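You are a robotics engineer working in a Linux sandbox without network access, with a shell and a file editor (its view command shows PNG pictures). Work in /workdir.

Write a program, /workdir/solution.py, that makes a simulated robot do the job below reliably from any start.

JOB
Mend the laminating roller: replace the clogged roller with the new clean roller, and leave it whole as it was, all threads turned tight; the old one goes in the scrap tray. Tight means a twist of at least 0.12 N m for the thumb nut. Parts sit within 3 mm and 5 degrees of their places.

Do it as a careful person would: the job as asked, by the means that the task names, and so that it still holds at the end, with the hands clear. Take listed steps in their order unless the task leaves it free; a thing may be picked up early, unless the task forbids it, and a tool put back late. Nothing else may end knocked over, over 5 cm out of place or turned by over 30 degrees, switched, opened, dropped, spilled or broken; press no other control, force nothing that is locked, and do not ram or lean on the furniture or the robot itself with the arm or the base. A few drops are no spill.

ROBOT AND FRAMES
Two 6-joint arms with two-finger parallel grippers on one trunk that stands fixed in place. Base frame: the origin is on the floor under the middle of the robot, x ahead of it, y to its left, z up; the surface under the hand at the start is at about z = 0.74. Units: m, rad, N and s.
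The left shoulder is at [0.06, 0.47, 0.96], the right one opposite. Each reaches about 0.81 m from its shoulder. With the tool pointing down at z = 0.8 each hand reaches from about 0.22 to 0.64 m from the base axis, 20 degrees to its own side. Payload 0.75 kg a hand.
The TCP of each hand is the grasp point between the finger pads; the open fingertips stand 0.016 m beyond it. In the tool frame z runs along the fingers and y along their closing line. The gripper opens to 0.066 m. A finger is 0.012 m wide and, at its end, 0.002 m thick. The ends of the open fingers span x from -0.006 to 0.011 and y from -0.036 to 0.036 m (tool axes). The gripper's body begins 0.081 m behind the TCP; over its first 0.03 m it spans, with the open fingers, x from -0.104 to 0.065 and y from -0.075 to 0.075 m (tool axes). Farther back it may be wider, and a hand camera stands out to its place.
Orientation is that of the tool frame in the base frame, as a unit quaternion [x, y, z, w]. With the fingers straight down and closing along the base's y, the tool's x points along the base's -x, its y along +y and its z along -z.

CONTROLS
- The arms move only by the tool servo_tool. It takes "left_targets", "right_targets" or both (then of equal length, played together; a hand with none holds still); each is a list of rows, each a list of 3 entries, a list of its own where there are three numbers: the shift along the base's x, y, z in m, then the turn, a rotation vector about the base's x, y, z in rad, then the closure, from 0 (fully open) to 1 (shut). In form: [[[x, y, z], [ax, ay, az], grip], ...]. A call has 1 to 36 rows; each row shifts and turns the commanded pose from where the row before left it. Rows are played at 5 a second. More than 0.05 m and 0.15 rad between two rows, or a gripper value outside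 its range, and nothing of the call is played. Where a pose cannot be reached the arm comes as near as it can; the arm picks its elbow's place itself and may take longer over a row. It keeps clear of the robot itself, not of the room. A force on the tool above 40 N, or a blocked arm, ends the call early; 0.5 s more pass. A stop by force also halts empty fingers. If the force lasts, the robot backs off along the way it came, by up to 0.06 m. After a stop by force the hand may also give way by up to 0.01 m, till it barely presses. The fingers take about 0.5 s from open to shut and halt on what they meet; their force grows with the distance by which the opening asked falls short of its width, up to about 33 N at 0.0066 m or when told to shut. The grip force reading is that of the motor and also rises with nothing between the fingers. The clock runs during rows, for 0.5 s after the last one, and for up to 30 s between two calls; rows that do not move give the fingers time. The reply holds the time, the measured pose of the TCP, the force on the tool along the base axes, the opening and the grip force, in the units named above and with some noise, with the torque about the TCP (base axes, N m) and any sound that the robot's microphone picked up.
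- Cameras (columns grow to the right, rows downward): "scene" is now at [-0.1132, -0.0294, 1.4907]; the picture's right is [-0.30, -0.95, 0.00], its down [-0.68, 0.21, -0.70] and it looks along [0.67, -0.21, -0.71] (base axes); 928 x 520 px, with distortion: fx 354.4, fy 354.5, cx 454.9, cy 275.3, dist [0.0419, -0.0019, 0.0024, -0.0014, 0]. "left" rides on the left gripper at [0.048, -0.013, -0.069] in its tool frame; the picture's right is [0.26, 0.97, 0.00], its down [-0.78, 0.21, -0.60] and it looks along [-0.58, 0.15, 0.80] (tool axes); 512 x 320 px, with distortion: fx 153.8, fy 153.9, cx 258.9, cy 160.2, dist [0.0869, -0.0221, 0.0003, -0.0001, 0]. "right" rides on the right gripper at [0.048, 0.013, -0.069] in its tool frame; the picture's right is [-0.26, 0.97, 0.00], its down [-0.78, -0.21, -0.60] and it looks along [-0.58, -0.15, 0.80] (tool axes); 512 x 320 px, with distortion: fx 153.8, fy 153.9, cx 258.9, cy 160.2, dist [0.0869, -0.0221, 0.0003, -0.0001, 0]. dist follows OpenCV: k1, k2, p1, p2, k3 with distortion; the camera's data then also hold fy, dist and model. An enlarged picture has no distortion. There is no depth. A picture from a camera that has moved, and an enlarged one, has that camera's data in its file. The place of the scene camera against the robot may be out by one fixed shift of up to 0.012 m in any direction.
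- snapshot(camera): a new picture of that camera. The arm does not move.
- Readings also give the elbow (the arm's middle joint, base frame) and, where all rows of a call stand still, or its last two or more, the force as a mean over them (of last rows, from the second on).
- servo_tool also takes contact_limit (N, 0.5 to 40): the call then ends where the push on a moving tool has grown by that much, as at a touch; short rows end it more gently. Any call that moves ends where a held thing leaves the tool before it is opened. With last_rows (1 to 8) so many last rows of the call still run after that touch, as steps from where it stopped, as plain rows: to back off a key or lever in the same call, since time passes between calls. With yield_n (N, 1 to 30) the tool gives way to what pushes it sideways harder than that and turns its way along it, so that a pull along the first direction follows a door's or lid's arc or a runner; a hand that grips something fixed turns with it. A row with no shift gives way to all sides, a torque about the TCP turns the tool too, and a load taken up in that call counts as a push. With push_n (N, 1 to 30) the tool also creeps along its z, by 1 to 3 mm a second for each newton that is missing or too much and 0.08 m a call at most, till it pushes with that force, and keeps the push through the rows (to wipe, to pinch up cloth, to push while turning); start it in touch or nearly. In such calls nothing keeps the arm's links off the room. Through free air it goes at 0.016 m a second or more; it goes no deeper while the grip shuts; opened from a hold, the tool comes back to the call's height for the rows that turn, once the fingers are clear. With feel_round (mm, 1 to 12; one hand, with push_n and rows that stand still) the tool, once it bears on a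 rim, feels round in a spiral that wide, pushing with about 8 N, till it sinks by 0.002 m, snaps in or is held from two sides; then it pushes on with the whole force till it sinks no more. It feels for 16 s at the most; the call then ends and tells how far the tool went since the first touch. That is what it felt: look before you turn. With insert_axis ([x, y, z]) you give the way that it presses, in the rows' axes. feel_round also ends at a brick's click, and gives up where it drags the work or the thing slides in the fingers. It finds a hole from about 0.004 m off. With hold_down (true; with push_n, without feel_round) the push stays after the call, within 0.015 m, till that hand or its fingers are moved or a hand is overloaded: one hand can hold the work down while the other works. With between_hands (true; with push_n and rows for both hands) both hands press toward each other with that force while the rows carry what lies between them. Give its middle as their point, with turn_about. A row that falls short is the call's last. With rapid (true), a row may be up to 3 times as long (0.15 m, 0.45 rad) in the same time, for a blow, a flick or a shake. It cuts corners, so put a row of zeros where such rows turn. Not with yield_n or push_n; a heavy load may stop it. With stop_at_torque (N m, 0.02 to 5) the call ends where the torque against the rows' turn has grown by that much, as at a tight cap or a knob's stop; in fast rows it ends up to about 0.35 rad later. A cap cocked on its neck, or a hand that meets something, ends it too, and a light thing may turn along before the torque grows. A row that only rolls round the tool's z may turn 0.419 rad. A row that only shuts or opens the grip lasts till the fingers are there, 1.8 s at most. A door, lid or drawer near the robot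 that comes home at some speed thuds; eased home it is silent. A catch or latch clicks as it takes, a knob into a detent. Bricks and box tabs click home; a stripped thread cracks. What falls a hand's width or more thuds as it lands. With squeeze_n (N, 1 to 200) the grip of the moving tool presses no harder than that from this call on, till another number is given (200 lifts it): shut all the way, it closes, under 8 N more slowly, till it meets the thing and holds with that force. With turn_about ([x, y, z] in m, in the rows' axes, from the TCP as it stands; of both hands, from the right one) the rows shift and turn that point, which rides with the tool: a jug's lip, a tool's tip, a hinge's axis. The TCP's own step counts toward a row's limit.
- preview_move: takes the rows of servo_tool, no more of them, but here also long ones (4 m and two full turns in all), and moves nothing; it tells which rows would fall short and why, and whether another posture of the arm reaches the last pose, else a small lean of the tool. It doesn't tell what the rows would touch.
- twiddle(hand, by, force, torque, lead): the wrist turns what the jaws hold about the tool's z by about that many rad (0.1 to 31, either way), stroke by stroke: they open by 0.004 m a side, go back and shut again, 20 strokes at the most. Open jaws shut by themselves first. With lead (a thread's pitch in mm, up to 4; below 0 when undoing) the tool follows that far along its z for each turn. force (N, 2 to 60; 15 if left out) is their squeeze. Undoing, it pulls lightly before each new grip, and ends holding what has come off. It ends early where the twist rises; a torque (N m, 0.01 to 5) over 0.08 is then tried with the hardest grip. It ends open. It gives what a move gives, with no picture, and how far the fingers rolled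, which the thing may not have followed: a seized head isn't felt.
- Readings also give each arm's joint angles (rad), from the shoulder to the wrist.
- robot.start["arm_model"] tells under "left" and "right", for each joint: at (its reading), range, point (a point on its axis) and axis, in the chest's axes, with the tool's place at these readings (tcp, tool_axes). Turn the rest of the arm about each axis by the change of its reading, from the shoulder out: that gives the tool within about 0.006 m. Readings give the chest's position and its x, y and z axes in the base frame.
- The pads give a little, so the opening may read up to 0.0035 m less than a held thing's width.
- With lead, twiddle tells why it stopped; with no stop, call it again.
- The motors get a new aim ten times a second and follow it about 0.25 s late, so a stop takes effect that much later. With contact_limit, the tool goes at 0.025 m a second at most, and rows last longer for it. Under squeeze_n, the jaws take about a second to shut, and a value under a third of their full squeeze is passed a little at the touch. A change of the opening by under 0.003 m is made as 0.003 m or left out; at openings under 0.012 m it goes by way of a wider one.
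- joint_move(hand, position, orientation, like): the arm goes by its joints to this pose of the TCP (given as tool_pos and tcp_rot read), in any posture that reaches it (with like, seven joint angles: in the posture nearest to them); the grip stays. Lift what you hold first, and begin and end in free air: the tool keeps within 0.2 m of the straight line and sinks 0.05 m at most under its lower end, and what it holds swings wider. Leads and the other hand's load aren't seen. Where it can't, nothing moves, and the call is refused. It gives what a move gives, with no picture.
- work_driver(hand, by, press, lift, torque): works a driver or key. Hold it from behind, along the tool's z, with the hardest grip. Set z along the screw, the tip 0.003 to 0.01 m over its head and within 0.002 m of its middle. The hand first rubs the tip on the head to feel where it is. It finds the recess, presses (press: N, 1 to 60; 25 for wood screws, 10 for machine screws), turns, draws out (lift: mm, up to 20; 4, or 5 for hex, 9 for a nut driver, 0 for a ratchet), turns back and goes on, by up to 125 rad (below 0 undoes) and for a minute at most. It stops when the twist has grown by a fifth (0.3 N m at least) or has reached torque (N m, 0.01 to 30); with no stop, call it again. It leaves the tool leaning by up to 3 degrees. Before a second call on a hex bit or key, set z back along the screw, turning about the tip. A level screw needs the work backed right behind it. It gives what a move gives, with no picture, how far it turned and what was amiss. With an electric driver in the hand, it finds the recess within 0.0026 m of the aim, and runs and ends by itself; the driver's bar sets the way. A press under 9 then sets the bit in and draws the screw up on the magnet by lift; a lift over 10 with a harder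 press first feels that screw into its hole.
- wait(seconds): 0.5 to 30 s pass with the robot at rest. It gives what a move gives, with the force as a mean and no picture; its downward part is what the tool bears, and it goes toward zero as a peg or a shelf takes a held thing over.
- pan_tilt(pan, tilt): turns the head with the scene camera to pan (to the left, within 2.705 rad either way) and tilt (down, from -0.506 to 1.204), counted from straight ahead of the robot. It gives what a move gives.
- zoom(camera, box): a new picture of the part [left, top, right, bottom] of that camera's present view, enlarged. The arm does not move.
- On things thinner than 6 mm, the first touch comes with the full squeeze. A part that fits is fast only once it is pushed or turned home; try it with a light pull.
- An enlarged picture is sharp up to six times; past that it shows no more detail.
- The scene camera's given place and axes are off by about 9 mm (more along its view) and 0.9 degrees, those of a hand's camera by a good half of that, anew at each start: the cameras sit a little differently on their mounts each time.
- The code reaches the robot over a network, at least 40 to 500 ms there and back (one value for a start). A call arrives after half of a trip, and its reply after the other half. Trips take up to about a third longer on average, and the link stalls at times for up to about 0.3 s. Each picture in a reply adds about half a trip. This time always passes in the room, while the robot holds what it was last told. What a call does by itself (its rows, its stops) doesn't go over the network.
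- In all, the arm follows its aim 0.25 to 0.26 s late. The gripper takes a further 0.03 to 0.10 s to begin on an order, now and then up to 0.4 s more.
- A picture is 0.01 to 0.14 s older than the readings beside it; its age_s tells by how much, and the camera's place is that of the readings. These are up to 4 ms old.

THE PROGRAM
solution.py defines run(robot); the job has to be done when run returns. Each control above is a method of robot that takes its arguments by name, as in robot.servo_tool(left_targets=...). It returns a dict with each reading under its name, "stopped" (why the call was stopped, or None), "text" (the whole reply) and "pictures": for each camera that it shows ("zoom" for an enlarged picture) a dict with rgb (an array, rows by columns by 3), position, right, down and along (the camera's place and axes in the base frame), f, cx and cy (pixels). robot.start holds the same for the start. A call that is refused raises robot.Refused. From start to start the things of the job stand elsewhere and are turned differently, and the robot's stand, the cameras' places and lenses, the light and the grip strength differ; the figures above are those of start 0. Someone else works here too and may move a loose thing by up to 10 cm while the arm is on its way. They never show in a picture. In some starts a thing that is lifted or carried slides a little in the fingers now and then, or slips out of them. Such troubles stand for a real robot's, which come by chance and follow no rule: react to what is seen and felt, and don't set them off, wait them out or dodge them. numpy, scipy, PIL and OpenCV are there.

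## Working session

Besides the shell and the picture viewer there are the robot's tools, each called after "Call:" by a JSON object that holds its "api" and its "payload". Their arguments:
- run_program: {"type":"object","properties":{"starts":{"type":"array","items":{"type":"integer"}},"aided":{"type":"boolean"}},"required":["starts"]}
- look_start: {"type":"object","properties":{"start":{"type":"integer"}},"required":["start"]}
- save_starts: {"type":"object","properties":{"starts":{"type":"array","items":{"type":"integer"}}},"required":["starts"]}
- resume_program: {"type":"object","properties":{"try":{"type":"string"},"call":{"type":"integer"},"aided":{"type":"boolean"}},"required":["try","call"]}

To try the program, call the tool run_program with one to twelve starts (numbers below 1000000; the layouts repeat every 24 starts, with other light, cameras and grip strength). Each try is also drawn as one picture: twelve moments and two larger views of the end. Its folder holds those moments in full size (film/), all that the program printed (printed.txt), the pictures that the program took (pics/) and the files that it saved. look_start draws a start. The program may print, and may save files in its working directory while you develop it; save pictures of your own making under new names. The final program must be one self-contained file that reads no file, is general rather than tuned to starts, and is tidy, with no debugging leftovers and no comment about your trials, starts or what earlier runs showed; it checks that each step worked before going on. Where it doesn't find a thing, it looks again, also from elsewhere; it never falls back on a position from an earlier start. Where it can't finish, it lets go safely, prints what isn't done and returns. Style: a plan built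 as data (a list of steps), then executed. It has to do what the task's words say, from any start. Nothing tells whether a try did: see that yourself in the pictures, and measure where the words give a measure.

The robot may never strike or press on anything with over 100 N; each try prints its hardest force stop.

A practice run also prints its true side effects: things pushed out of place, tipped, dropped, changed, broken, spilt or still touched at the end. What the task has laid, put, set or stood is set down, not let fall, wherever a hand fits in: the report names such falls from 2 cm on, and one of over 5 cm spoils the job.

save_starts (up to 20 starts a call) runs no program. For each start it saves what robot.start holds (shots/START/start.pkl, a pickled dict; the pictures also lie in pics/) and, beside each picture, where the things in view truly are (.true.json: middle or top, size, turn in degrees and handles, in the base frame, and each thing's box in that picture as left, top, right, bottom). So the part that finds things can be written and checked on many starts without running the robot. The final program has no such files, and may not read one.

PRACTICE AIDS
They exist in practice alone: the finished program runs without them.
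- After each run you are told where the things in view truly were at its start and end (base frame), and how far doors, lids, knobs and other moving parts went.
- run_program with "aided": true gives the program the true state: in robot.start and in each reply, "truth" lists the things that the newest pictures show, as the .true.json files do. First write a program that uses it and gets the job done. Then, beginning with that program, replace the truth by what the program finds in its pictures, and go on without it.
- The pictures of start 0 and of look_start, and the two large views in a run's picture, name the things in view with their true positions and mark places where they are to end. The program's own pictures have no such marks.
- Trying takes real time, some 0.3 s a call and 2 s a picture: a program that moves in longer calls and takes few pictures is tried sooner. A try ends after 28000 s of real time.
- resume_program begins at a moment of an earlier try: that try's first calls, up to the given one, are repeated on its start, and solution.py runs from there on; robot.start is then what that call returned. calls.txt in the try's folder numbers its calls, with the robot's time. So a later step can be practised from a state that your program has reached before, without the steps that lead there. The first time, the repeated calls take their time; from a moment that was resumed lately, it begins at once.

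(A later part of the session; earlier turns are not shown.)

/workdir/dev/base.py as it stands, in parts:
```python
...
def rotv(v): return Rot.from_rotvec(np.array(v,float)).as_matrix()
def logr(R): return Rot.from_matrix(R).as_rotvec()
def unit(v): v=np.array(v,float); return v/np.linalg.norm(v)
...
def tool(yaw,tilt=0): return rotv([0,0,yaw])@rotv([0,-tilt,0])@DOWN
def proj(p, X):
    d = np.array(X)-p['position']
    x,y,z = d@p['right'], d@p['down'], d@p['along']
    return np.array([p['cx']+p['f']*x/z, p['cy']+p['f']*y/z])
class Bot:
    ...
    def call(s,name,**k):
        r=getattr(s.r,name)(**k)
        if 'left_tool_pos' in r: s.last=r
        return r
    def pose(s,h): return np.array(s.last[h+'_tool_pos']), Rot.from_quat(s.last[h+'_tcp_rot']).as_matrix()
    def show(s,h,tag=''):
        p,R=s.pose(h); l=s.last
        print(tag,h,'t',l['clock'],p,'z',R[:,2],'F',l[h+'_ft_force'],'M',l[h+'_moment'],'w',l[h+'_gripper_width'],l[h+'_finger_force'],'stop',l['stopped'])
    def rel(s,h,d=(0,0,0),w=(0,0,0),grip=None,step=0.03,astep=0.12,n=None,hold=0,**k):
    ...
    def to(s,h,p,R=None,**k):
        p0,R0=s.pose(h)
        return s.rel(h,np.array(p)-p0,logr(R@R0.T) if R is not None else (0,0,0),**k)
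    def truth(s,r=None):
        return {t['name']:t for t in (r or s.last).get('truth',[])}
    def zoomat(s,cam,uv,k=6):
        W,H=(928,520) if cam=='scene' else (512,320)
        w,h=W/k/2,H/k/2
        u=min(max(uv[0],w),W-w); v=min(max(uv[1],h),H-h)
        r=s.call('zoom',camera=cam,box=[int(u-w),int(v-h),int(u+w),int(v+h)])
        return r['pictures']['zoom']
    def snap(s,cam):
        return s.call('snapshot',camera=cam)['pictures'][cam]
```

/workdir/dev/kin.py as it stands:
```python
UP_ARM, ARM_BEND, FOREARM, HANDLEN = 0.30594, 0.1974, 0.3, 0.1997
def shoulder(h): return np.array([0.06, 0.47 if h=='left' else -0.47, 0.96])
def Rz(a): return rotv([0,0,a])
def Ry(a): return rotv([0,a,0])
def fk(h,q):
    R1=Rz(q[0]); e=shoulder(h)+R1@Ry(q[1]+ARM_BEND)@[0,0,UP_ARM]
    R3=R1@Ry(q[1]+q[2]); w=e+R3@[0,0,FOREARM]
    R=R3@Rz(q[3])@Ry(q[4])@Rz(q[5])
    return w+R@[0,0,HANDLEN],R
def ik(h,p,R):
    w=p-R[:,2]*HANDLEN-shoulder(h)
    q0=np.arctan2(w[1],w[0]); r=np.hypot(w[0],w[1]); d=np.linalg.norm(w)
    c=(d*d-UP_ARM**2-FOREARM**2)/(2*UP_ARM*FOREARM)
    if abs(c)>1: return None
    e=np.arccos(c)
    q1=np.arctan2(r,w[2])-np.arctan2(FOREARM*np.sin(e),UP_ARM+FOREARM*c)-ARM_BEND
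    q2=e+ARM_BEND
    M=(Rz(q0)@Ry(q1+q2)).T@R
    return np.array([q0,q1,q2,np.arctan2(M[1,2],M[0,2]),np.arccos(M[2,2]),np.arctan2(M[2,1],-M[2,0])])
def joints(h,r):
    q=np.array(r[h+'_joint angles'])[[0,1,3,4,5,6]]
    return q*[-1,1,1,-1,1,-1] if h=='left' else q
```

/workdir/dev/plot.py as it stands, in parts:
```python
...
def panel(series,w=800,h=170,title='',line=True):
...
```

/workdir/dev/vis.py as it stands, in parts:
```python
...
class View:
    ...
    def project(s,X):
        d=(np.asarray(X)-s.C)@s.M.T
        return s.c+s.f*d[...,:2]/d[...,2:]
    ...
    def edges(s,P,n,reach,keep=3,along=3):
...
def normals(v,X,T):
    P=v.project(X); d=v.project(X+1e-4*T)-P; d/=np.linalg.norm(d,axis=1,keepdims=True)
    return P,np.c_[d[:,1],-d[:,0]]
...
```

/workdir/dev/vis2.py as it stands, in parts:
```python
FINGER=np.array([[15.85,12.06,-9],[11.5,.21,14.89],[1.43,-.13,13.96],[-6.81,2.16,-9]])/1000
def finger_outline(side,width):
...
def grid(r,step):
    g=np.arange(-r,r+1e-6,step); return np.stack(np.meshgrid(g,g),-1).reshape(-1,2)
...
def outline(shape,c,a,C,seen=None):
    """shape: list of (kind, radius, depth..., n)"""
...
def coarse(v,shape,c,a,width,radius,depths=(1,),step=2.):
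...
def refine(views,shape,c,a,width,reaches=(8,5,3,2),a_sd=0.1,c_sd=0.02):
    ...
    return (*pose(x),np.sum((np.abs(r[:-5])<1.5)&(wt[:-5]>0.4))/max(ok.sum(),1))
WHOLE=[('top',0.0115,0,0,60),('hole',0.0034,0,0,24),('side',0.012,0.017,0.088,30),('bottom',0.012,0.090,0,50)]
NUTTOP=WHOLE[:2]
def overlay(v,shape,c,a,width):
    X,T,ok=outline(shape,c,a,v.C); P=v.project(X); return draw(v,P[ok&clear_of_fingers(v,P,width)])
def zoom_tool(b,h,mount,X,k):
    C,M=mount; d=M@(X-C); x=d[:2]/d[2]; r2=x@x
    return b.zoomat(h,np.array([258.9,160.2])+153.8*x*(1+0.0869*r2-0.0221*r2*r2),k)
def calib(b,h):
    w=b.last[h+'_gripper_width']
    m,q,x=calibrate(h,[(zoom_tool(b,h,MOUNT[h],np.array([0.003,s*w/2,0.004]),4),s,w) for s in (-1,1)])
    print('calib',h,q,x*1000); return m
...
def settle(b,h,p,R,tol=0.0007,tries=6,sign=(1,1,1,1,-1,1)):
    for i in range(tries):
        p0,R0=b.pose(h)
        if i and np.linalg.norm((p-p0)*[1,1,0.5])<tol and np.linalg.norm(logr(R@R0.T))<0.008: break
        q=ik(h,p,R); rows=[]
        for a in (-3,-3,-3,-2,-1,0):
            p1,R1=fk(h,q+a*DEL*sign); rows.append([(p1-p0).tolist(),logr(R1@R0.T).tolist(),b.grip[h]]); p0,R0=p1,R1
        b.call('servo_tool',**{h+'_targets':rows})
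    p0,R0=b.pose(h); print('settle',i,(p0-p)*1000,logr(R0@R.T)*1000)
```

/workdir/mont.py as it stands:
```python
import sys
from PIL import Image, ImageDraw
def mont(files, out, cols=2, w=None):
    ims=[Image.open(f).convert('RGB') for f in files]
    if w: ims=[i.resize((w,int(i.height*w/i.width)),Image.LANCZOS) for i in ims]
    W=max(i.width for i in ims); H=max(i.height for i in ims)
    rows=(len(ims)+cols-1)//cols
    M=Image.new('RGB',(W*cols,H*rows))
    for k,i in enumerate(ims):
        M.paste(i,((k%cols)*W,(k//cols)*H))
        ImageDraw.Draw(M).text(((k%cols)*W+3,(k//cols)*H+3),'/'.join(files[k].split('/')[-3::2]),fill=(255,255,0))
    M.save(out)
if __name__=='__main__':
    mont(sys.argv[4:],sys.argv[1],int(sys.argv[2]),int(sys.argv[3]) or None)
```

Call:
{"api": "run_program", "payload": {"starts": [1,3,7], "aided": true}}

```text
start 1: the program ran to its end; ended at 83 s after 51 calls; force stops 0; side effects: none; picture: runs/010_start1/film.png
truly, at the start (base frame, m): clean roller middle [0.544, 0.01, 0.777], turned 169.0 degrees; thumb nut middle [0.425, -0.03, 0.853], turned -90.0 degrees; clogged roller middle [0.425, -0.03, 0.807], turned -90.0 degrees; scrap top [0.35, 0.09, 0.744], turned -90.0 degrees; scrap tray middle [0.35, 0.09, 0.756], turned -90.0 degrees; roller stand middle [0.515, 0.09, 0.755], turned -90.0 degrees; roller leaflet middle [0.691, -0.135, 0.873], turned -94.0 degrees; silicone cup middle [0.305, -0.49, 0.77], turned -90.0 degrees; gasket middle [0.465, -0.455, 0.749], turned -90.0 degrees
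truly, at the end (base frame, m): clean roller middle [0.544, 0.01, 0.777], turned 169.0 degrees; thumb nut middle [0.425, -0.03, 0.853], turned -90.0 degrees; clogged roller middle [0.425, -0.03, 0.807], turned -90.0 degrees; scrap top [0.35, 0.09, 0.744], turned -90.0 degrees; scrap tray middle [0.35, 0.09, 0.756], turned -90.0 degrees; roller stand middle [0.515, 0.09, 0.755], turned -90.0 degrees; roller leaflet middle [0.691, -0.135, 0.873], turned -94.0 degrees
calib right 0.9423076923076923 [-2.0075  0.4962 -2.8577  1.4316 -3.138  -0.8644]
settle 5 [-0.4 -0.1  0.1] [-1.8104 -0.8504 -4.6809]
settle 5 [ 0.1 -0.1  0.5] [ 1.4883 -1.3364  0.0436]
settle 5 [0.5 0.5 0.2] [2.5432 1.2403 5.2418]
settle 5 [ 0.1 -0.5 -1.4] [-0.1566  3.9979 -0.2592]
settle 5 [ 1.1 -0.3  0.2] [-0.7063 -1.8716 -2.1607]
settle 5 [0.2 0.  0.2] [ 1.7011 -3.6213  4.2623]

start 3: the program ran to its end; ended at 81 s after 49 calls; force stops 0; side effects: none; picture: runs/010_start3/film.png
truly, at the start (base frame, m): clean roller middle [0.493, 0.112, 0.777], turned 11.0 degrees; thumb nut middle [0.425, 0.07, 0.853], turned -90.0 degrees; clogged roller middle [0.425, 0.07, 0.807], turned -90.0 degrees; scrap top [0.328, 0.09, 0.744], turned 96.0 degrees; scrap tray middle [0.328, 0.09, 0.756], turned 96.0 degrees; silicone cup middle [0.305, -0.39, 0.77], turned -90.0 degrees; gasket middle [0.465, -0.355, 0.749], turned -90.0 degrees; roller stand middle [0.515, 0.19, 0.755], turned -90.0 degrees; roller leaflet middle [0.71, 0.072, 0.873], turned -91.0 degrees
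truly, at the end (base frame, m): clean roller middle [0.493, 0.112, 0.777], turned 11.0 degrees; thumb nut middle [0.425, 0.07, 0.853], turned -90.0 degrees; clogged roller middle [0.425, 0.07, 0.807], turned -90.0 degrees; scrap top [0.328, 0.09, 0.744], turned 96.0 degrees; scrap tray middle [0.328, 0.09, 0.756], turned 96.0 degrees; roller stand middle [0.515, 0.19, 0.755], turned -90.0 degrees; roller leaflet middle [0.71, 0.072, 0.873], turned -91.0 degrees; silicone cup middle [0.305, -0.39, 0.77], turned -90.0 degrees; vacuum gauge middle [0.303, -0.535, 0.776], turned -90.0 degrees; gasket middle [0.465, -0.355, 0.749], turned -90.0 degrees
calib left 0.9711538461538461 [-0.6303 -1.8423 -2.0294 -1.6663 -1.7694  2.7088]
settle 5 [-0.1  0.9 -0.7] [-2.6377 -1.0226  1.3718]
settle 5 [ 0.7 -0.5  1.4] [-0.0311 -1.9995  1.1202]
settle 3 [-0.1  0.1 -1.1] [ 0.7501 -1.8541 -0.0699]
settle 5 [ 0.9 -1.6 -0.2] [ 2.8262 -0.0853 -1.8931]
settle 5 [-1.1  1.1  2.2] [ 4.4438 -0.4836  0.0474]
settle 5 [-0.5  2.1  1.9] [-2.8518  3.4442 -4.9246]

start 7: the program ran to its end; ended at 61 s after 39 calls; force stops 0; side effects: none; picture: runs/010_start7/film.png
truly, at the start (base frame, m): clean roller middle [0.48, -0.146, 0.777], turned 166.0 degrees; thumb nut middle [0.425, -0.13, 0.853], turned -90.0 degrees; clogged roller middle [0.425, -0.13, 0.807], turned -90.0 degrees; scrap top [0.35, -0.01, 0.744], turned -90.0 degrees; scrap tray middle [0.35, -0.01, 0.756], turned -90.0 degrees; roller stand middle [0.515, -0.01, 0.755], turned -90.0 degrees; roller leaflet middle [0.694, -0.203, 0.873], turned -84.0 degrees; silicone cup middle [0.305, -0.59, 0.77], turned -90.0 degrees; gasket middle [0.465, -0.555, 0.749], turned -90.0 degrees
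truly, at the end (base frame, m): clean roller middle [0.48, -0.146, 0.777], turned 166.0 degrees; thumb nut middle [0.425, -0.13, 0.853], turned -90.0 degrees; clogged roller middle [0.425, -0.13, 0.807], turned -90.0 degrees; scrap top [0.35, -0.01, 0.744], turned -90.0 degrees; scrap tray middle [0.35, -0.01, 0.756], turned -90.0 degrees; roller stand middle [0.515, -0.01, 0.755], turned -90.0 degrees; roller leaflet middle [0.694, -0.203, 0.873], turned -84.0 degrees; rag middle [0.569, 0.499, 0.963], its own corners [[0.403, 0.668, 0.964], [0.401, 0.345, 0.963], [0.724, 0.336, 0.964], [0.726, 0.66, 0.963]], 100% lying open; top tool chest drawer middle [0.469, 0.55, 0.872], slid to 0.0 (shut 0.0, open 0.375); gasket middle [0.465, -0.555, 0.749], turned -90.0 degrees
truly, parts that move: top tool chest drawer slides from 0 (shut) to 375 (open) mm: 0 at the start, 0 to 0 on the way, 0 at the end
calib right 0.9326923076923077 [ -2.215   -8.5643  -0.2871   4.3868  -1.7145 -10.3155]
settle 4 [-0.1 -0.3  0. ] [0.     0.     3.6341]
settle 3 [0.1 0.2 0.4] [1.429  1.3995 1.043 ]
settle 5 [ 0.9 -0.9  0.3] [1.5427 3.6919 3.1356]
settle 2 [-0.6  0.1  0.6] [-0.05   -1.9988  2.0572]
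settle 2 [-0.3 -0.1  0.4] [ 1.9951 -5.2944  0.6006]
settle 5 [ 1.1 -0.6  0.8] [ 0.7322 -1.8604 -0.8196]
```

```bash
cd /workdir; cat > /tmp/a.py <<'EOF'
for f in 'base kin vis vis2'.split(): exec(open(f'/workdir/dev/{f}.py').read())
np.set_printoptions(precision=2)
rows=[]
for s in (1,3,7):
    ims=[]
    for h,m,p,R,pic,N,dy,q in pickle.load(open(f'/workdir/runs/010_start{s}/log.pkl','rb')):
        v=View(pic,*m); c=R.T@(N-p); a=R.T@[0,0,1]
        c1=coarse(v,NUTTOP,c,a,0.066,110,depths=(0.8,0.87,0.93,1,1.07,1.15,1.23))
        c2,a2,q2=refine([v],NUTTOP,c1,a,0.066)
        c3,a3,q3=refine([v],WHOLE,c2,a2,0.066,reaches=(14,8,5,3,2))
        print(s,dy,'tool',c3*1000,a3*57.3,'%.2f %.2f'%(q2,q3),'top only',c2*1000,a2*57.3,'world',(p+R@c3-N)*1000,R@a3*57.3)
        ims.append(overlay(v,WHOLE,c3,a3,0.066)[:,100:412])
    rows.append(np.hstack(ims))
cv2.imwrite('/tmp/p.png',np.vstack(rows)[:,:,::-1])
EOF
time python3 /tmp/a.py
```

```text
1 0 tool [ 5.29 -6.39 25.29] [ -1.91   2.3  -57.22] 0.92 0.93 top only [ 5.73 -6.08 24.1 ] [ -4.74   2.11 -57.06] world [ 1.13 -8.3   4.83] [-0.59  3.05 57.22]
1 0.8 tool [10.85 -2.64 24.72] [  0.2    0.14 -57.3 ] 0.87 0.81 top only [10.83 -2.66 24.86] [  1.45  -0.15 -57.28] world [  3.92 -10.57   5.77] [-0.2 -0.3 57.3]
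1 1.6 tool [11.6   3.8  23.05] [ -1.04  -1.71 -57.27] 0.95 0.90 top only [11.81  3.9  22.3 ] [ -2.86  -1.99 -57.19] world [ 7.33 -9.54  7.11] [ 0.3   1.84 57.27]
1 -0.8 tool [ 1.73 -4.51 21.12] [  1.36   3.07 -57.2 ] 0.87 0.92 top only [ 2.04 -4.38 20.4 ] [  0.05   2.42 -57.25] world [-1.35 -5.13  7.49] [-1.37  2.97 57.21]
1 -1.6 tool [-0.2  -0.85 22.3 ] [  2.94   2.17 -57.18] 0.83 0.86 top only [ 0.21 -0.77 21.41] [  1.8    1.38 -57.26] world [ 0.73 -1.09  7.9 ] [-0.87  3.61 57.18]
1 0 tool [ 6.02 -6.08 25.69] [ -2.18   2.18 -57.22] 0.88 0.93 top only [ 6.45 -5.76 24.55] [ -4.71   1.34 -57.09] world [ 1.17 -8.47  4.49] [-0.51  2.97 57.22]
3 0 tool [ 4.42 -1.81 22.73] [  1.74  -0.19 -57.27] 0.81 0.82 top only [ 4.06 -1.49 23.28] [  1.46   3.61 -57.17] world [-4.4   2.88  6.56] [-1.37  1.3  57.27]
3 0.8 tool [ 6.48 -0.93 24.62] [  0.78  -0.02 -57.29] 0.87 0.94 top only [ 5.96 -0.85 24.86] [ -4.53  -1.24 -57.11] world [-5.76 -1.23  6.77] [-0.9   0.01 57.29]
3 1.6 tool [ 4.75 -1.18 23.54] [ -0.45   0.18 -57.3 ] 0.93 0.87 top only [ 4.57 -1.21 23.86] [ -0.95  -1.27 -57.28] world [-2.65 -4.03  5.36] [ 0.09  0.4  57.3 ]
3 -0.8 tool [ 6.16 -1.78 23.06] [  1.37  -0.22 -57.28] 0.92 0.95 top only [ 6.34 -1.85 22.64] [  0.41  -0.4  -57.3 ] world [-0.49  4.72  6.75] [-0.14  1.22 57.29]
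3 -1.6 tool [ 4.44  1.32 26.17] [  1.21  -0.6  -57.28] 0.90 0.93 top only [ 4.27  1.43 26.72] [  2.43  -1.11 -57.24] world [3.14 3.11 6.04] [ 0.49  0.99 57.29]
3 0 tool [ 2.69 -2.28 24.67] [  1.17  -0.41 -57.29] 0.88 0.91 top only [ 2.92 -2.3  24.23] [  1.02   0.46 -57.29] world [-4.08  2.49  7.24] [-0.89  0.76 57.29]
7 0 tool [-0.07  1.24 29.38] [  1.34   3.7  -57.16] 0.87 0.92 top only [ 0.2   1.27 28.7 ] [ -1.19   2.8  -57.22] world [-0.9   0.65  0.62] [-3.51  1.79 57.16]
7 0.8 tool [ 2.67 -1.54 26.67] [ -0.37   3.59 -57.19] 0.88 0.91 top only [ 2.44 -1.6  27.25] [  1.05   3.37 -57.19] world [ 1.55 -2.46  3.72] [-3.5   0.36 57.19]
7 1.6 tool [ 1.7  -3.21 29.46] [ -3.31   1.75 -57.18] 0.99 0.97 top only [ 1.43 -3.24 30.08] [ -2.43   1.63 -57.23] world [4.26 0.2  0.83] [-3.36  1.03 57.19]
7 -0.8 tool [ 3.11  2.75 27.13] [  4.03   1.41 -57.14] 0.89 0.88 top only [ 3.34  2.64 26.19] [  0.19  -1.13 -57.29] world [-3.52  2.99  3.47] [-4.07  1.61 57.13]
7 -1.6 tool [ 4.3   3.36 30.03] [  4.82  -0.09 -57.1 ] 0.95 0.87 top only [ 4.38  3.39 29.86] [  4.53   2.26 -57.08] world [-0.46  5.4   0.38] [-3.56  3.45 57.09]
7 0 tool [ 0.6   2.33 29.76] [  1.27   3.64 -57.17] 0.92 0.92 top only [ 0.65  2.29 29.52] [ -0.93   2.36 -57.24] world [-0.87  0.72  1.04] [-3.51  1.76 57.17]
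real	0m10.592s
user	0m11.895s
sys	0m0.556s
```

View /tmp/p.png

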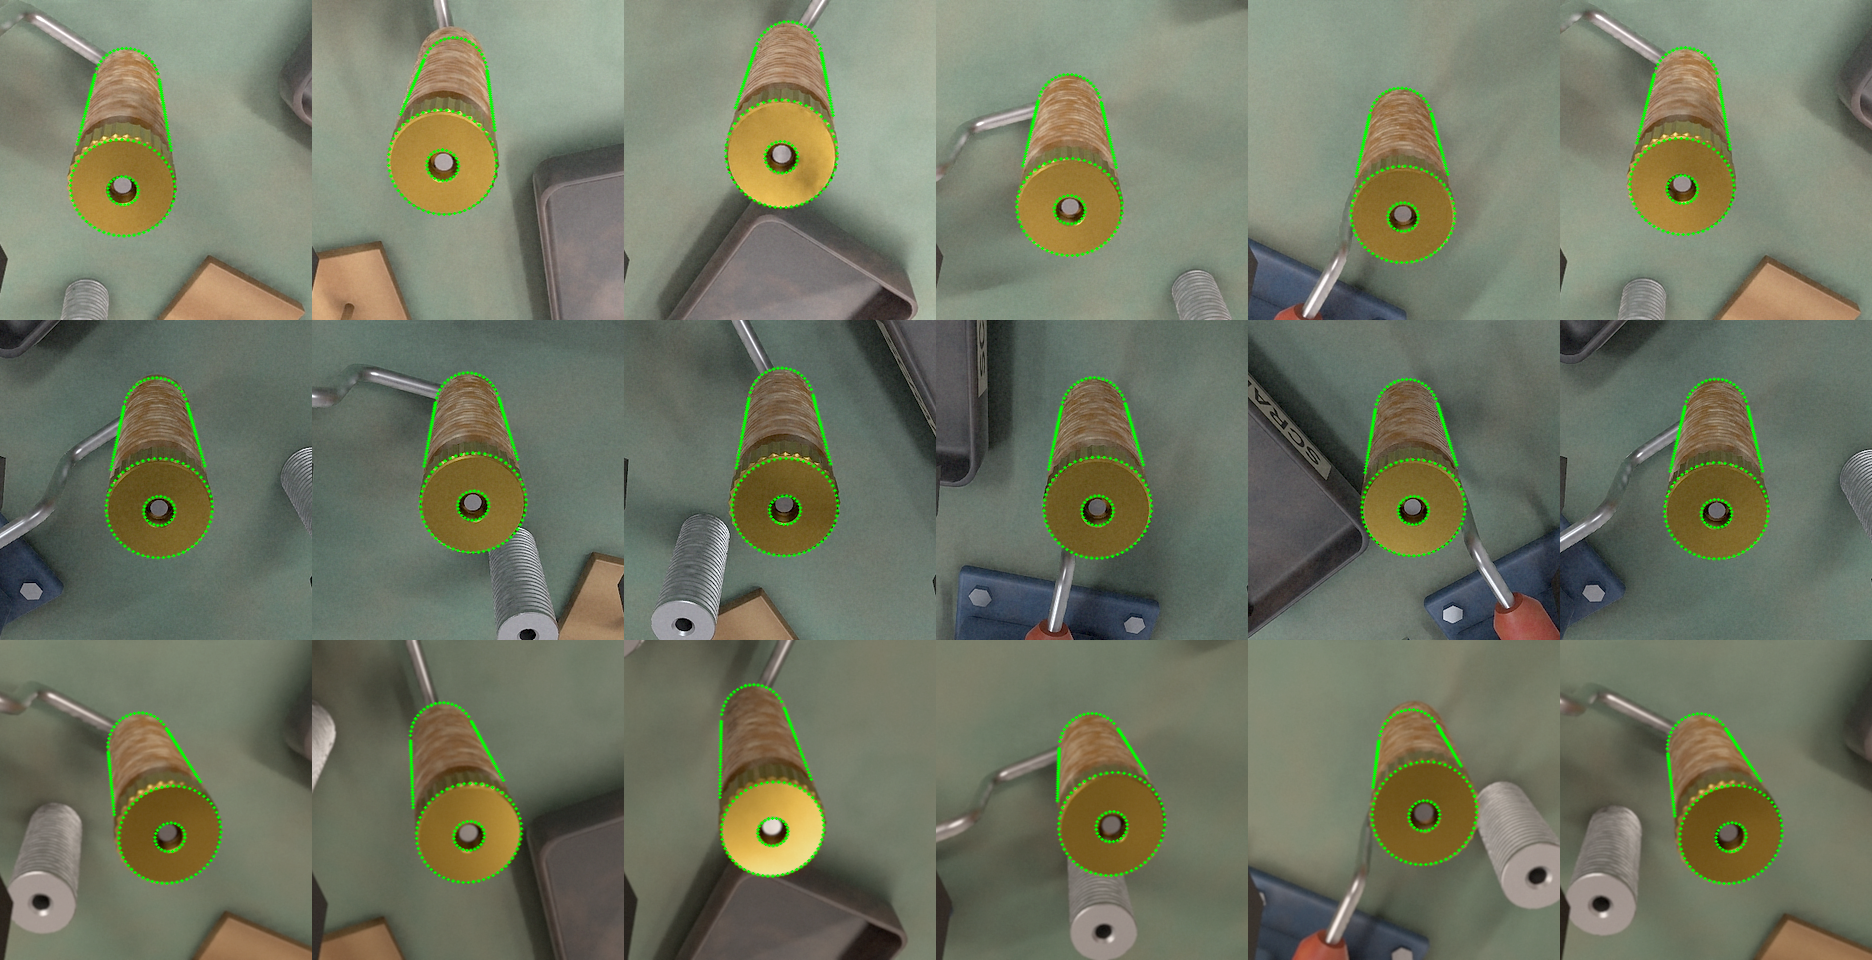

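```bash
cd /workdir; cat > /tmp/a.py <<'EOF'
for f in 'base kin vis vis2'.split(): exec(open(f'/workdir/dev/{f}.py').read())
import json
from PIL import Image
def load(f):
    d=json.load(open(f+'.json')); d={k:(np.array(v) if isinstance(v,list) else v) for k,v in d.items()}; d['rgb']=np.array(Image.open(f+'.png').convert('RGB')); return d
np.set_printoptions(precision=2)
def radial(v,shape,c,a,reach=5):
    # offset in mm of the best edges from each contour
    out=[]
    for s in shape:
        X,T,ok=outline([s],c,a,v.C); P,n=normals(v,X[ok],T[ok]); at,g=v.edges(P,n,reach,1)
        out.append(np.median(at)*((c-v.C)@v.M[2])/v.f*1000)
    return np.array(out)
ims=[]
for f,c,sh in [('006',[0.425,-0.03,0.86],[('top',0.012,0,0,60),('hole',0.0035,0,0,24),('side',0.0125,0.017,0.088,30),('bottom',0.0125,0.090,0,50)]),('007',[0.544,0.01,0.815],[('top',0.0125,0,0,60),('hole',0.0045,0,0,24),('side',0.0125,0.002,0.073,30),('bottom',0.0125,0.075,0,50)])]:
    v=View(load(f'/workdir/runs/005_start1/pics/{f}_zoom')); c=np.array(c); a=np.array([0,0,1.])
    c1=coarse(v,sh,c,a,None,100)
    c2,a2,q=refine([v],sh,c1,a,None,a_sd=0.002,c_sd=0.001)
    print(c2*1000,a2,q,radial(v,sh,c2,a2))
    u=v.project(c2).astype(int)
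    big=dict(rgb=cv2.resize(v.rgb,None,fx=3,fy=3,interpolation=cv2.INTER_CUBIC),f=v.f*3,cx=v.c[0]*3+1,cy=v.c[1]*3+1)
    im=overlay(View(big,v.C,v.M),sh,c2,a2,None)
    ims.append(im[u[1]*3-170:u[1]*3+900,u[0]*3-250:u[0]*3+250])
cv2.imwrite('/tmp/p.png',np.hstack([i[:970] for i in ims])[:,:,::-1])
WHOLE=[('top',0.012,0,0,60),('hole',0.0035,0,0,24),('side',0.0125,0.017,0.088,30),('bottom',0.0125,0.090,0,50)]
NUTTOP=WHOLE[:2]
for s in (1,3,7):
    A=[];B=[];A2=[]
    for h,m,p,R,pic,N,dy,q in pickle.load(open(f'/workdir/runs/010_start{s}/log.pkl','rb')):
        v=View(pic,*m); c=R.T@(N-p); a=R.T@[0,0,1]
        c1=coarse(v,NUTTOP,c,a,0.066,110,depths=(0.87,0.93,1,1.07,1.15))
        c2,a2,q2=refine([v],NUTTOP,c1,a,0.066)
        c3,a3,q3=max([refine([v],WHOLE,c2,unit(a+[dx,0,0]),0.066,reaches=(10,5,3,2)) for dx in (-0.06,0,0.06)],key=lambda t:t[2])
        print(s,dy,'%.2f %.2f'%(q2,q3),'world',(p+R@c3-N)*1000,R@a3*57.3,radial(v,WHOLE,c3,a3,3))
        A.append(np.c_[np.eye(2),R[:2,:2]]); B.append(np.c_[(p+R@c3-N)[:2]*1000,(R@a3)[:2]*57.3])
    x=np.linalg.lstsq(np.vstack(A),np.vstack(B),rcond=None)[0]; print('world off, tool off',x.T, (np.vstack(A)@x-np.vstack(B)).std(0))
EOF
time python3 /tmp/a.py
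```

```text
[418.2  -33.72 853.89] [-0.  0.  1.] 0.7619047619047619 [-0.09  0.16 -0.13  0.5 ]
[538.04   6.37 809.68] [0. 0. 1.] 0.8869047619047619 [-0.06  0.25  0.08  0.42]
1 0 0.90 0.93 world [ 3.06 -7.5   0.39] [-0.12  3.2  57.21] [0.02 0.29 0.06 0.03]
1 0.8 0.95 0.94 world [ 4.02 -9.63  3.42] [-0.57  2.03 57.26] [-0.04  0.1  -0.06 -0.02]
1 1.6 0.90 0.88 world [ 6.33 -8.02  2.37] [ 0.13  2.27 57.26] [-0.04  0.1  -0.06 -0.  ]
1 -0.8 0.92 0.93 world [ 0.57 -5.73  3.49] [-1.44  2.99 57.2 ] [ 0.02  0.2   0.02 -0.33]
1 -1.6 0.87 0.87 world [ 1.83 -2.96  3.64] [-1.86  4.33 57.11] [ 0.04  0.29 -0.03  0.04]
1 0 0.95 0.94 world [ 3.04 -7.66  0.07] [-0.09  3.14 57.21] [0.01 0.24 0.07 0.04]
world off, tool off [[ 4.38 -5.66  3.18  0.27]
 [-0.38  3.39  0.87 -0.06]] [0.55 0.53]
3 0 0.86 0.91 world [-2.71  1.76  2.42] [-0.6   0.48 57.29] [-0.03  0.21 -0.03  0.02]
3 0.8 0.98 0.93 world [-3.95 -0.7   2.58] [-0.58  0.09 57.3 ] [-0.05  0.15 -0.05 -0.01]
3 1.6 0.94 0.93 world [-1.87 -2.48  1.67] [ 0.08  0.97 57.29] [0.02 0.24 0.07 0.1 ]
3 -0.8 0.93 0.92 world [-0.03  1.78  0.83] [-0.13  0.27 57.3 ] [0.01 0.28 0.03 0.13]
3 -1.6 0.94 0.96 world [ 1.44  0.11 -0.47] [-0.11  0.03 57.3 ] [0.01 0.17 0.15 0.07]
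3 0 0.89 0.91 world [-2.33  1.37  2.98] [-0.54  0.57 57.29] [-0.03  0.12 -0.01 -0.05]
world off, tool off [[-0.65 -0.91  2.74  0.24]
 [-0.34  0.39 -0.03  0.05]] [0.41 0.29]
7 0 0.86 0.82 world [ 1.47  2.36 -5.82] [-4.5  -1.45 57.1 ] [-0.01  0.34  0.02  0.02]
7 0.8 0.90 0.84 world [ 1.86 -0.54 -0.55] [-3.4  0.3 57.2] [-0.    0.17  0.03 -0.38]
7 1.6 0.99 0.98 world [ 3.16  1.74 -3.33] [-3.64  1.41 57.17] [0.01 0.09 0.06 0.05]
7 -0.8 0.90 0.91 world [-1.55  2.82 -0.9 ] [-3.76  1.58 57.15] [-0.04  0.3  -0.04 -0.03]
7 -1.6 0.98 0.95 world [ 0.48  4.29 -3.14] [-3.09  1.39 57.2 ] [-0.02  0.24  0.05  0.04]
7 0 0.88 0.78 world [ 1.2   2.32 -4.65] [-3.56  0.58 57.19] [-0.04  0.35 -0.04  0.03]
world off, tool off [[ 1.89  3.    2.06 -0.14]
 [-3.45  0.83  0.51 -0.  ]] [0.77 0.74]
real	0m8.981s
user	0m9.771s
sys	0m0.580s
```

View /tmp/p.png

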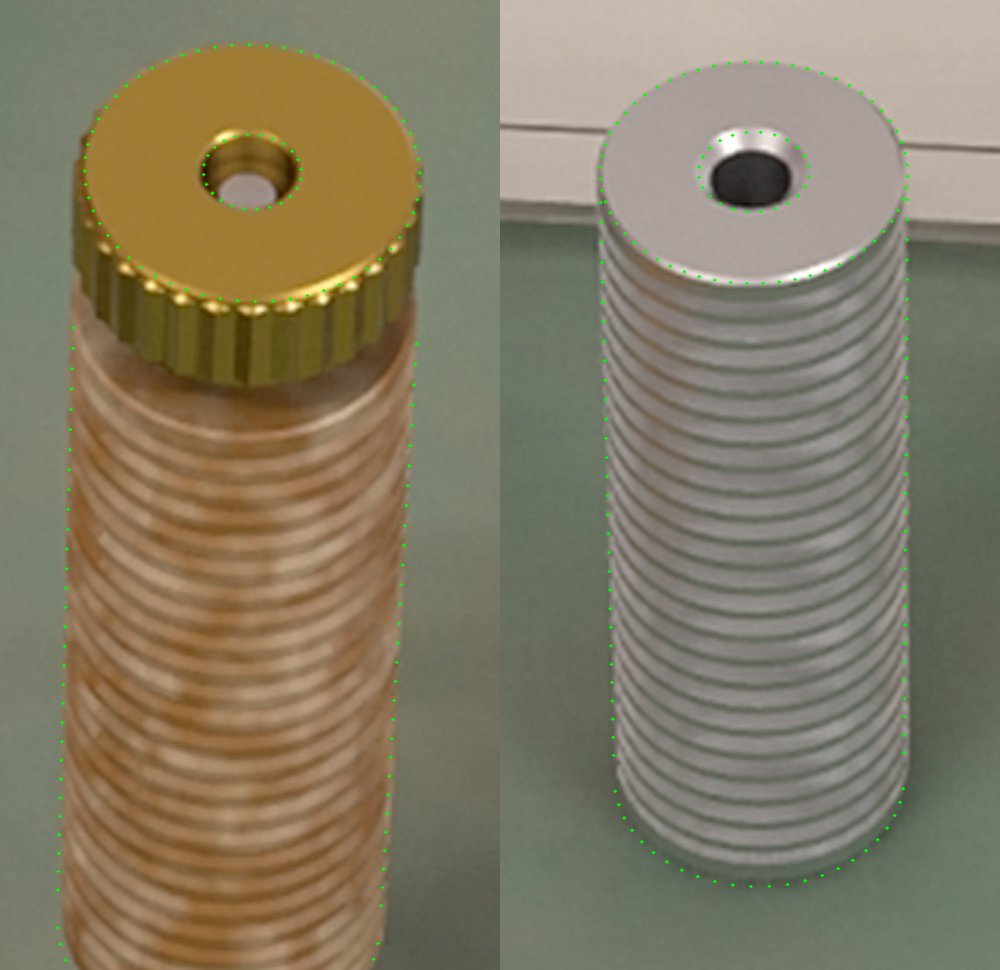

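```bash
cd /workdir
python3 - <<'EOF'
s=open('/workdir/dev/vis2.py').read()
s=s.replace("[-6.81,2.16,-9]])/1000","[-6.81,2.16,-9]])/1000-[0.0027,0,0]")
s=s.replace("WHOLE=[('top',0.0115,0,0,60),('hole',0.0034,0,0,24),('side',0.012,0.017,0.088,30),('bottom',0.012,0.090,0,50)]","WHOLE=[('top',0.012,0,0,60),('hole',0.0037,0,0,24),('side',0.0125,0.017,0.088,30),('bottom',0.0125,0.090,0,50)]")
s=s.replace("q=ik(h,p,R); rows=[]\n","q=ik(h,p,R); rows=[]\n        if i>1: q=ik(h,(p+p0)/2,rotv(logr(R@R0.T)/2)@R0)\n")
s+='''
def turn_to(a,b):
    w=np.cross(a,b); s=np.linalg.norm(w); return rotv(w/max(s,1e-12)*np.arctan2(s,a@b))
def see(b,h,m,top,shape,c,a,radius=110,k=3,mid=0.025,tilts=(-0.06,0,0.06)):
    p,R=b.pose(h); w=b.last[h+'_gripper_width']; c=R.T@(c-p); a=R.T@a
    v=View(zoom_tool(b,h,m,c-a*mid,k),*m)
    c1=coarse(v,top,c,a,w,radius,depths=(0.87,0.93,1,1.07,1.15) if radius>50 else (0.96,1,1.04))
    c2,a2,q2=refine([v],top,c1,a,w,a_sd=0.01)
    c3,a3,q3=max([refine([v],shape,c2,unit(a+[dx,0,0]),w,reaches=(10,5,3,2)) for dx in tilts],key=lambda t:t[2])
    b.n=getattr(b,'n',0)+1; cv2.imwrite(f'fit{b.n:02d}.png',overlay(v,shape,c3,a3,w)[:,:,::-1])
    print('see tool',c3*1000,a3*57.3,'%.2f %.2f'%(q2,q3),'world',(p+R@c3)*1000,R@a3*57.3)
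    return p+R@c3,R@a3
def peek(b,X,k=6):
    if not hasattr(b,'sc'): b.sc=b.snap('scene')
    r=b.zoomat('scene',proj(b.sc,X),k); return r
def tr(b,r=None):
    r=r or b.call('snapshot',camera='scene')
    print('   truth',[(n[:7],t['centre'],t['yaw'],t['tilt']) for n,t in b.truth(r).items() if n in('thumb nut','clean roller','clogged roller')])
'''
open('/workdir/dev/vis2.py','w').write(s)
EOF
cat > dev/e6.py <<'EOF'
def run(robot):
    b=Bot(robot); out=[]; np.set_printoptions(precision=2)
    N=np.array(b.truth()['thumb nut']['centre'])+[0,0,0.007]; N0=N
    h='left' if N[1]>0 else 'right'; o='right' if h=='left' else 'left'; sg=1 if h=='left' else -1
    b.to(o,[0.28,-0.28*sg,1.1]); b.call('pan_tilt',pan=0,tilt=0.85)
    d=N-shoulder(h); yaw=np.arctan2(d[1],d[0])
    b.to(h,[N[0],N[1],0.92],tool(yaw))
    m=calib(b,h); a=np.array([0,0,1.])
    for up in (0.03,0.02,-0.002+0.005):
        R=turn_to(np.array([0,0,1.]),a)@tool(yaw)
        settle(b,h,N+a*up,R)
        N,a=see(b,h,m,NUTTOP,WHOLE,N,a)
    np.set_printoptions(precision=4)
    pickle.dump((h,m,N,a,R),open('state.pkl','wb'))
    b.show(h); peek(b,N0)
    b.rel(h,grip=1,hold=4,squeeze_n=15); b.show(h); peek(b,N0); tr(b)
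    see(b,h,m,NUTTOP,WHOLE,N,a)
    for i in range(4):
        r=b.call('twiddle',hand=h,by=-20,lead=-1,force=15); print([l for l in r['text'].split('\n') if not l.startswith(('left','right','chest','head'))]); b.show(h); peek(b,N0); tr(b)
        if r[h+'_gripper_width']<0.026: break
EOF
cat dev/base.py dev/kin.py dev/vis.py dev/vis2.py dev/e6.py > solution.py
```

```text
(no output)
```

Call:
{"api": "run_program", "payload": {"starts": [1], "aided": true}}

```text
start 1: the program ran to its end; ended at 318 s after 44 calls; force stops 0; side effects: none; picture: runs/011_start1/film.png
truly, at the start (base frame, m): clean roller middle [0.544, 0.01, 0.777], turned 169.0 degrees; thumb nut middle [0.425, -0.03, 0.853], turned -90.0 degrees; clogged roller middle [0.425, -0.03, 0.807], turned -90.0 degrees; scrap top [0.35, 0.09, 0.744], turned -90.0 degrees; scrap tray middle [0.35, 0.09, 0.756], turned -90.0 degrees; roller stand middle [0.515, 0.09, 0.755], turned -90.0 degrees; roller leaflet middle [0.691, -0.135, 0.873], turned -94.0 degrees; silicone cup middle [0.305, -0.49, 0.77], turned -90.0 degrees; gasket middle [0.465, -0.455, 0.749], turned -90.0 degrees
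truly, at the end (base frame, m): clean roller middle [0.544, 0.01, 0.777], turned 169.0 degrees; thumb nut middle [0.425, -0.03, 0.853], turned -81.0 degrees; clogged roller middle [0.425, -0.03, 0.807], turned -112.0 degrees; scrap top [0.35, 0.09, 0.744], turned -90.0 degrees; scrap tray middle [0.35, 0.09, 0.756], turned -90.0 degrees; roller stand middle [0.515, 0.09, 0.755], turned -90.0 degrees; roller leaflet middle [0.691, -0.135, 0.873], turned -94.0 degrees; gasket middle [0.465, -0.455, 0.749], turned -90.0 degrees
calib right 0.9230769230769231 [-4.7   0.49 -2.86  1.53 -3.06 -0.85]
settle 5 [ 0.8 -0.1  0.4] [ 1.81  0.85 -2.87]
see tool [ 3.27 -6.25 28.03] [ -1.45   2.49 -57.23] 0.81 0.88 world [428.47 -36.56 862.36] [-0.94  2.6  57.23]
settle 5 [1.75 2.06 0.26] [-0.69 -3.14 -1.96]
see tool [ 0.65  0.29 21.63] [ -1.01  -0.38 -57.29] 0.86 0.92 world [429.68 -34.91 861.  ] [-0.17  3.18 57.21]
settle 5 [ 0.43 -0.76 -0.29] [-2.69  4.34 -2.15]
see tool [-0.85  1.52  2.55] [  0.15  -0.1  -57.3 ] 0.88 0.92 world [429.48 -34.03 861.06] [ 0.06  3.15 57.21]
 right t 39.9 [ 0.4301 -0.0355  0.8637] z [-0.0015 -0.0581 -0.9983] F [0.0, -1.6, -0.5] M [-0.01, -0.03, 0.05] w 0.066 0.1 stop None
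 right t 44.3 [ 0.4283 -0.0348  0.8595] z [-0.0051 -0.0598 -0.9982] F [0.4, 0.1, 2.9] M [0.09, 0.06, 0.04] w 0.0232 14.4 stop None
   truth [('clean r', [0.544, 0.01, 0.777], 169.0, 0), ('thumb n', [0.425, -0.03, 0.853], -90.0, 0), ('clogged', [0.425, -0.03, 0.808], -96.0, 0)]
see tool [-1.2424 -0.3854 -1.048 ] [  0.429   -0.0286 -57.2984] 0.93 0.96 world [429.3965 -34.0308 860.4982] [ 0.0399  3.079  57.2172]
['clock: 109.6', 'fingers rolled: -8.901', 'strokes: 6']
 right t 109.6 [ 0.429  -0.0344  0.8543] z [-0.0177 -0.0721 -0.9972] F [-1.7, -1.1, 0.4] M [-0.01, 0.02, 0.02] w 0.0564 0.0 stop None
   truth [('clean r', [0.544, 0.01, 0.777], 169.0, 0), ('thumb n', [0.425, -0.03, 0.853], -81.0, 0), ('clogged', [0.425, -0.03, 0.807], 52.0, 0)]
['clock: 180.6', 'fingers rolled: -6.283', 'strokes: 3']
 right t 180.6 [ 0.429  -0.0342  0.8423] z [-0.0211 -0.0786 -0.9967] F [-0.7, -0.4, -0.1] M [0.01, -0.05, 0.01] w 0.0654 0.0 stop None
   truth [('clean r', [0.544, 0.01, 0.777], 169.0, 0), ('thumb n', [0.425, -0.03, 0.853], -81.0, 0), ('clogged', [0.425, -0.03, 0.807], 51.0, 0)]
['clock: 249.3', 'fingers rolled: -5.655', 'strokes: 3']
 right t 249.3 [ 0.4294 -0.034   0.8335] z [-0.0093 -0.0785 -0.9969] F [-4.2, -5.6, -0.3] M [0.05, -0.02, -0.01] w 0.066 0.1 stop None
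   truth [('clean r', [0.544, 0.01, 0.777], 169.0, 0), ('thumb n', [0.425, -0.03, 0.853], -81.0, 0), ('clogged', [0.425, -0.03, 0.807], 16.0, 0)]
['clock: 318.1', 'fingers rolled: -4.119', 'strokes: 6']
 right t 318.1 [ 0.4283 -0.0336  0.8262] z [-0.0111 -0.0808 -0.9967] F [3.0, 2.8, 1.4] M [-0.06, 0.02, 0.08] w 0.0567 0.0 stop None
   truth [('clean r', [0.544, 0.01, 0.777], 169.0, 0), ('thumb n', [0.425, -0.03, 0.853], -81.0, 0), ('clogged', [0.425, -0.03, 0.807], -112.0, 0)]
```

```bash
cd /workdir; cat runs/011_start1/calls.txt | tail -22; python3 mont.py /tmp/p.png 3 620 $(ls runs/011_start1/pics/*zoom.png | tail -7) runs/011_start1/fit0[34].png
```

```text
23 36.2 s servo_tool
24 38.0 s servo_tool
25 39.9 s servo_tool
26 39.9 s zoom
27 40.6 s snapshot
28 41.0 s zoom
29 44.3 s servo_tool
30 44.4 s zoom
31 44.5 s snapshot
32 44.7 s zoom
33 109.6 s twiddle
34 109.7 s zoom
35 109.9 s snapshot
36 180.6 s twiddle
37 180.7 s zoom
38 180.8 s snapshot
39 249.3 s twiddle
40 249.4 s zoom
41 249.6 s snapshot
42 318.1 s twiddle
43 318.2 s zoom
44 318.3 s snapshot
```

View /tmp/p.png

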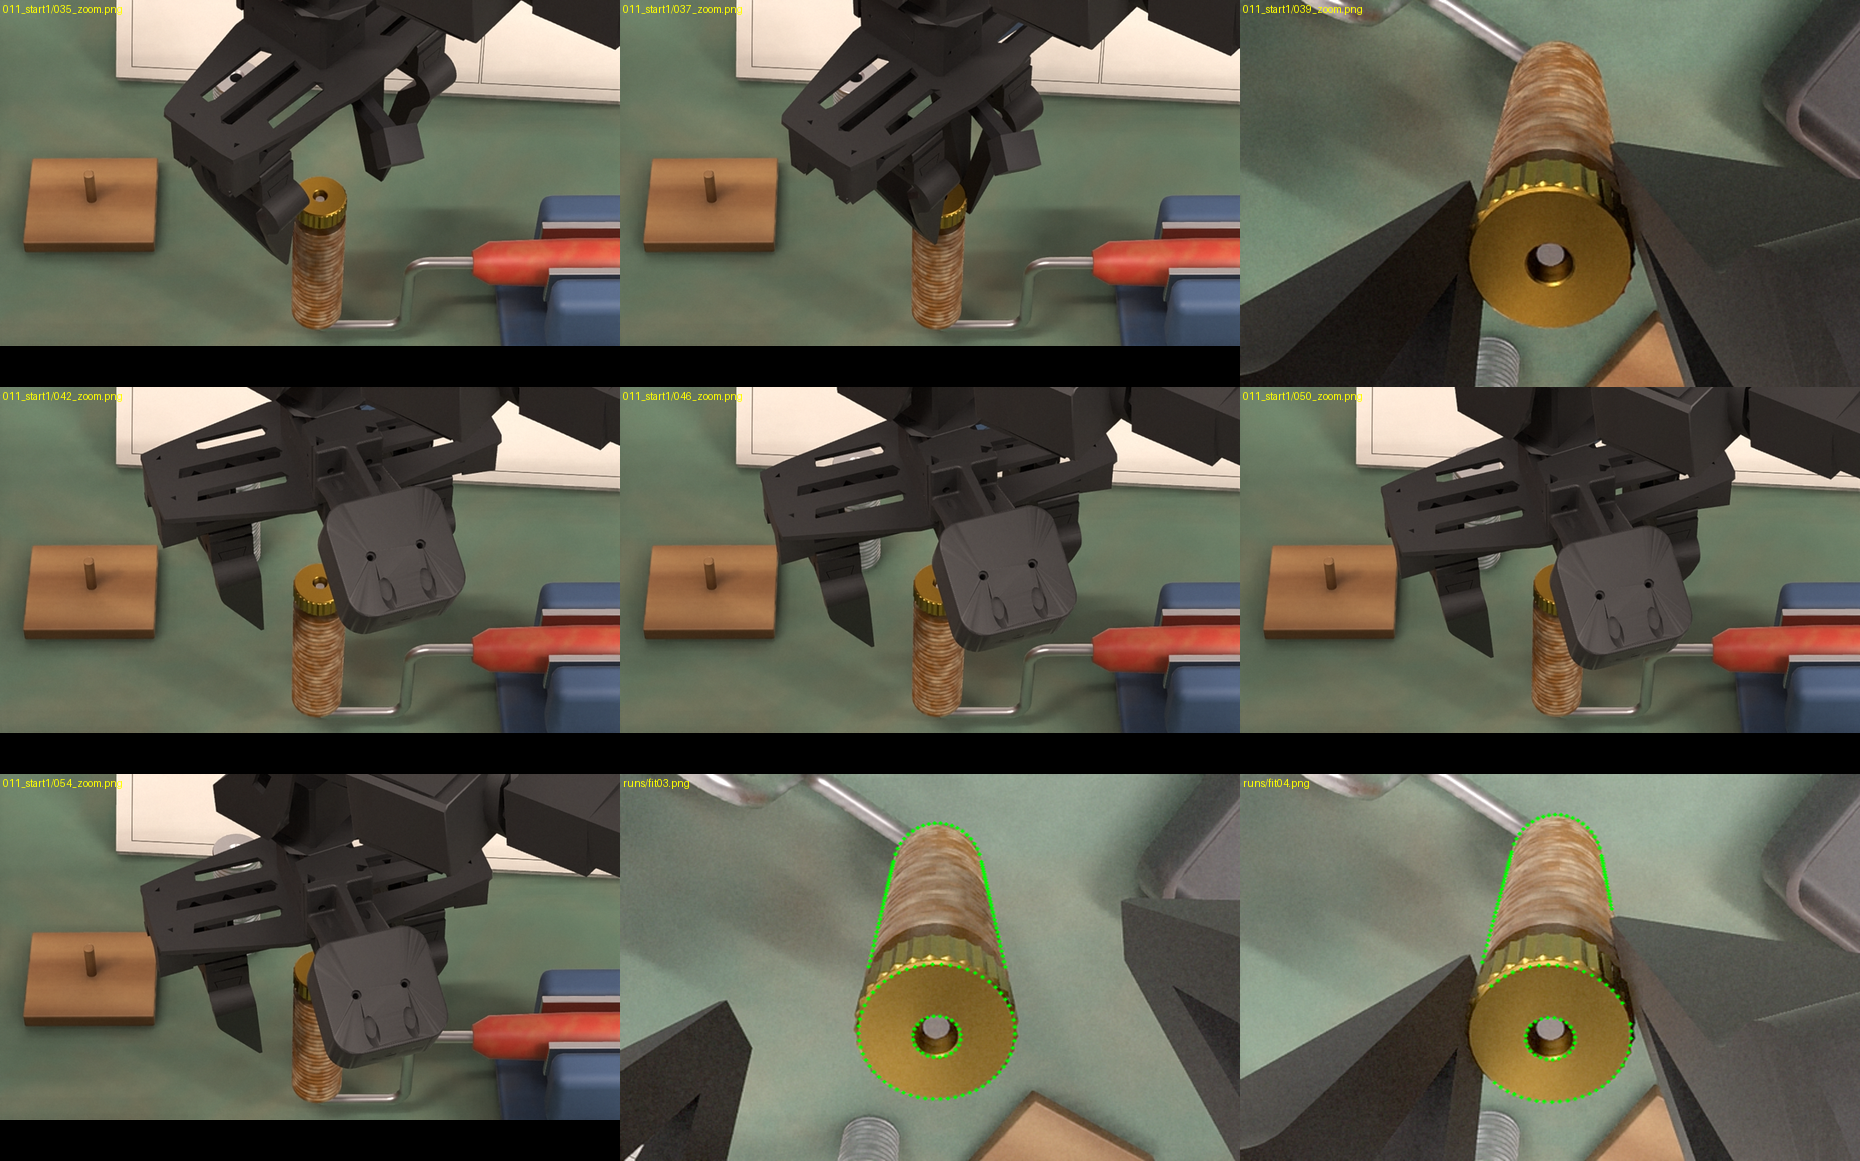

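```bash
cd /workdir
cat >> dev/kin.py <<'EOF'
def jac(h,q):
    p,R=fk(h,q); J=[]
    for e in np.eye(6):
        p1,R1=fk(h,q+1e-6*e); J.append(np.r_[p1-p,logr(R1@R.T)]/1e-6)
    return np.array(J).T
EOF
cat > /tmp/a.py <<'EOF'
for f in 'base kin plot'.split(): exec(open(f'/workdir/dev/{f}.py').read())
P=[]
for run,h,hi in [('007_start5','right',74),('007_start1','left',74)]:
    log=pickle.load(open(f'/workdir/runs/{run}/log.pkl','rb'))
    E=[];T=[];W=[]
    for t,C,r in log[1:hi]:
        q=joints(h,r); E.append(ik(h,*C[h])-q); T.append(jac(h,q).T@np.r_[r[h+'_ft_force'],r[h+'_moment']]); W.append(t=='wait')
    E=np.array(E);T=np.array(T);W=np.array(W)
    P.append([panel([(E[:37,j],T[:37,j]),(E[37:,j],T[37:,j]),(E[W,j],T[W,j])],line=False,title=f'{j} {np.polyfit(E[:37,j],T[:37,j],1)} {np.polyfit(E[37:,j],T[37:,j],1)}') for j in range(6)])
grid([P[c][j] for j in range(6) for c in range(2)],2,'/tmp/p.png')
EOF
python3 /tmp/a.py
```

```text
(no output)
```

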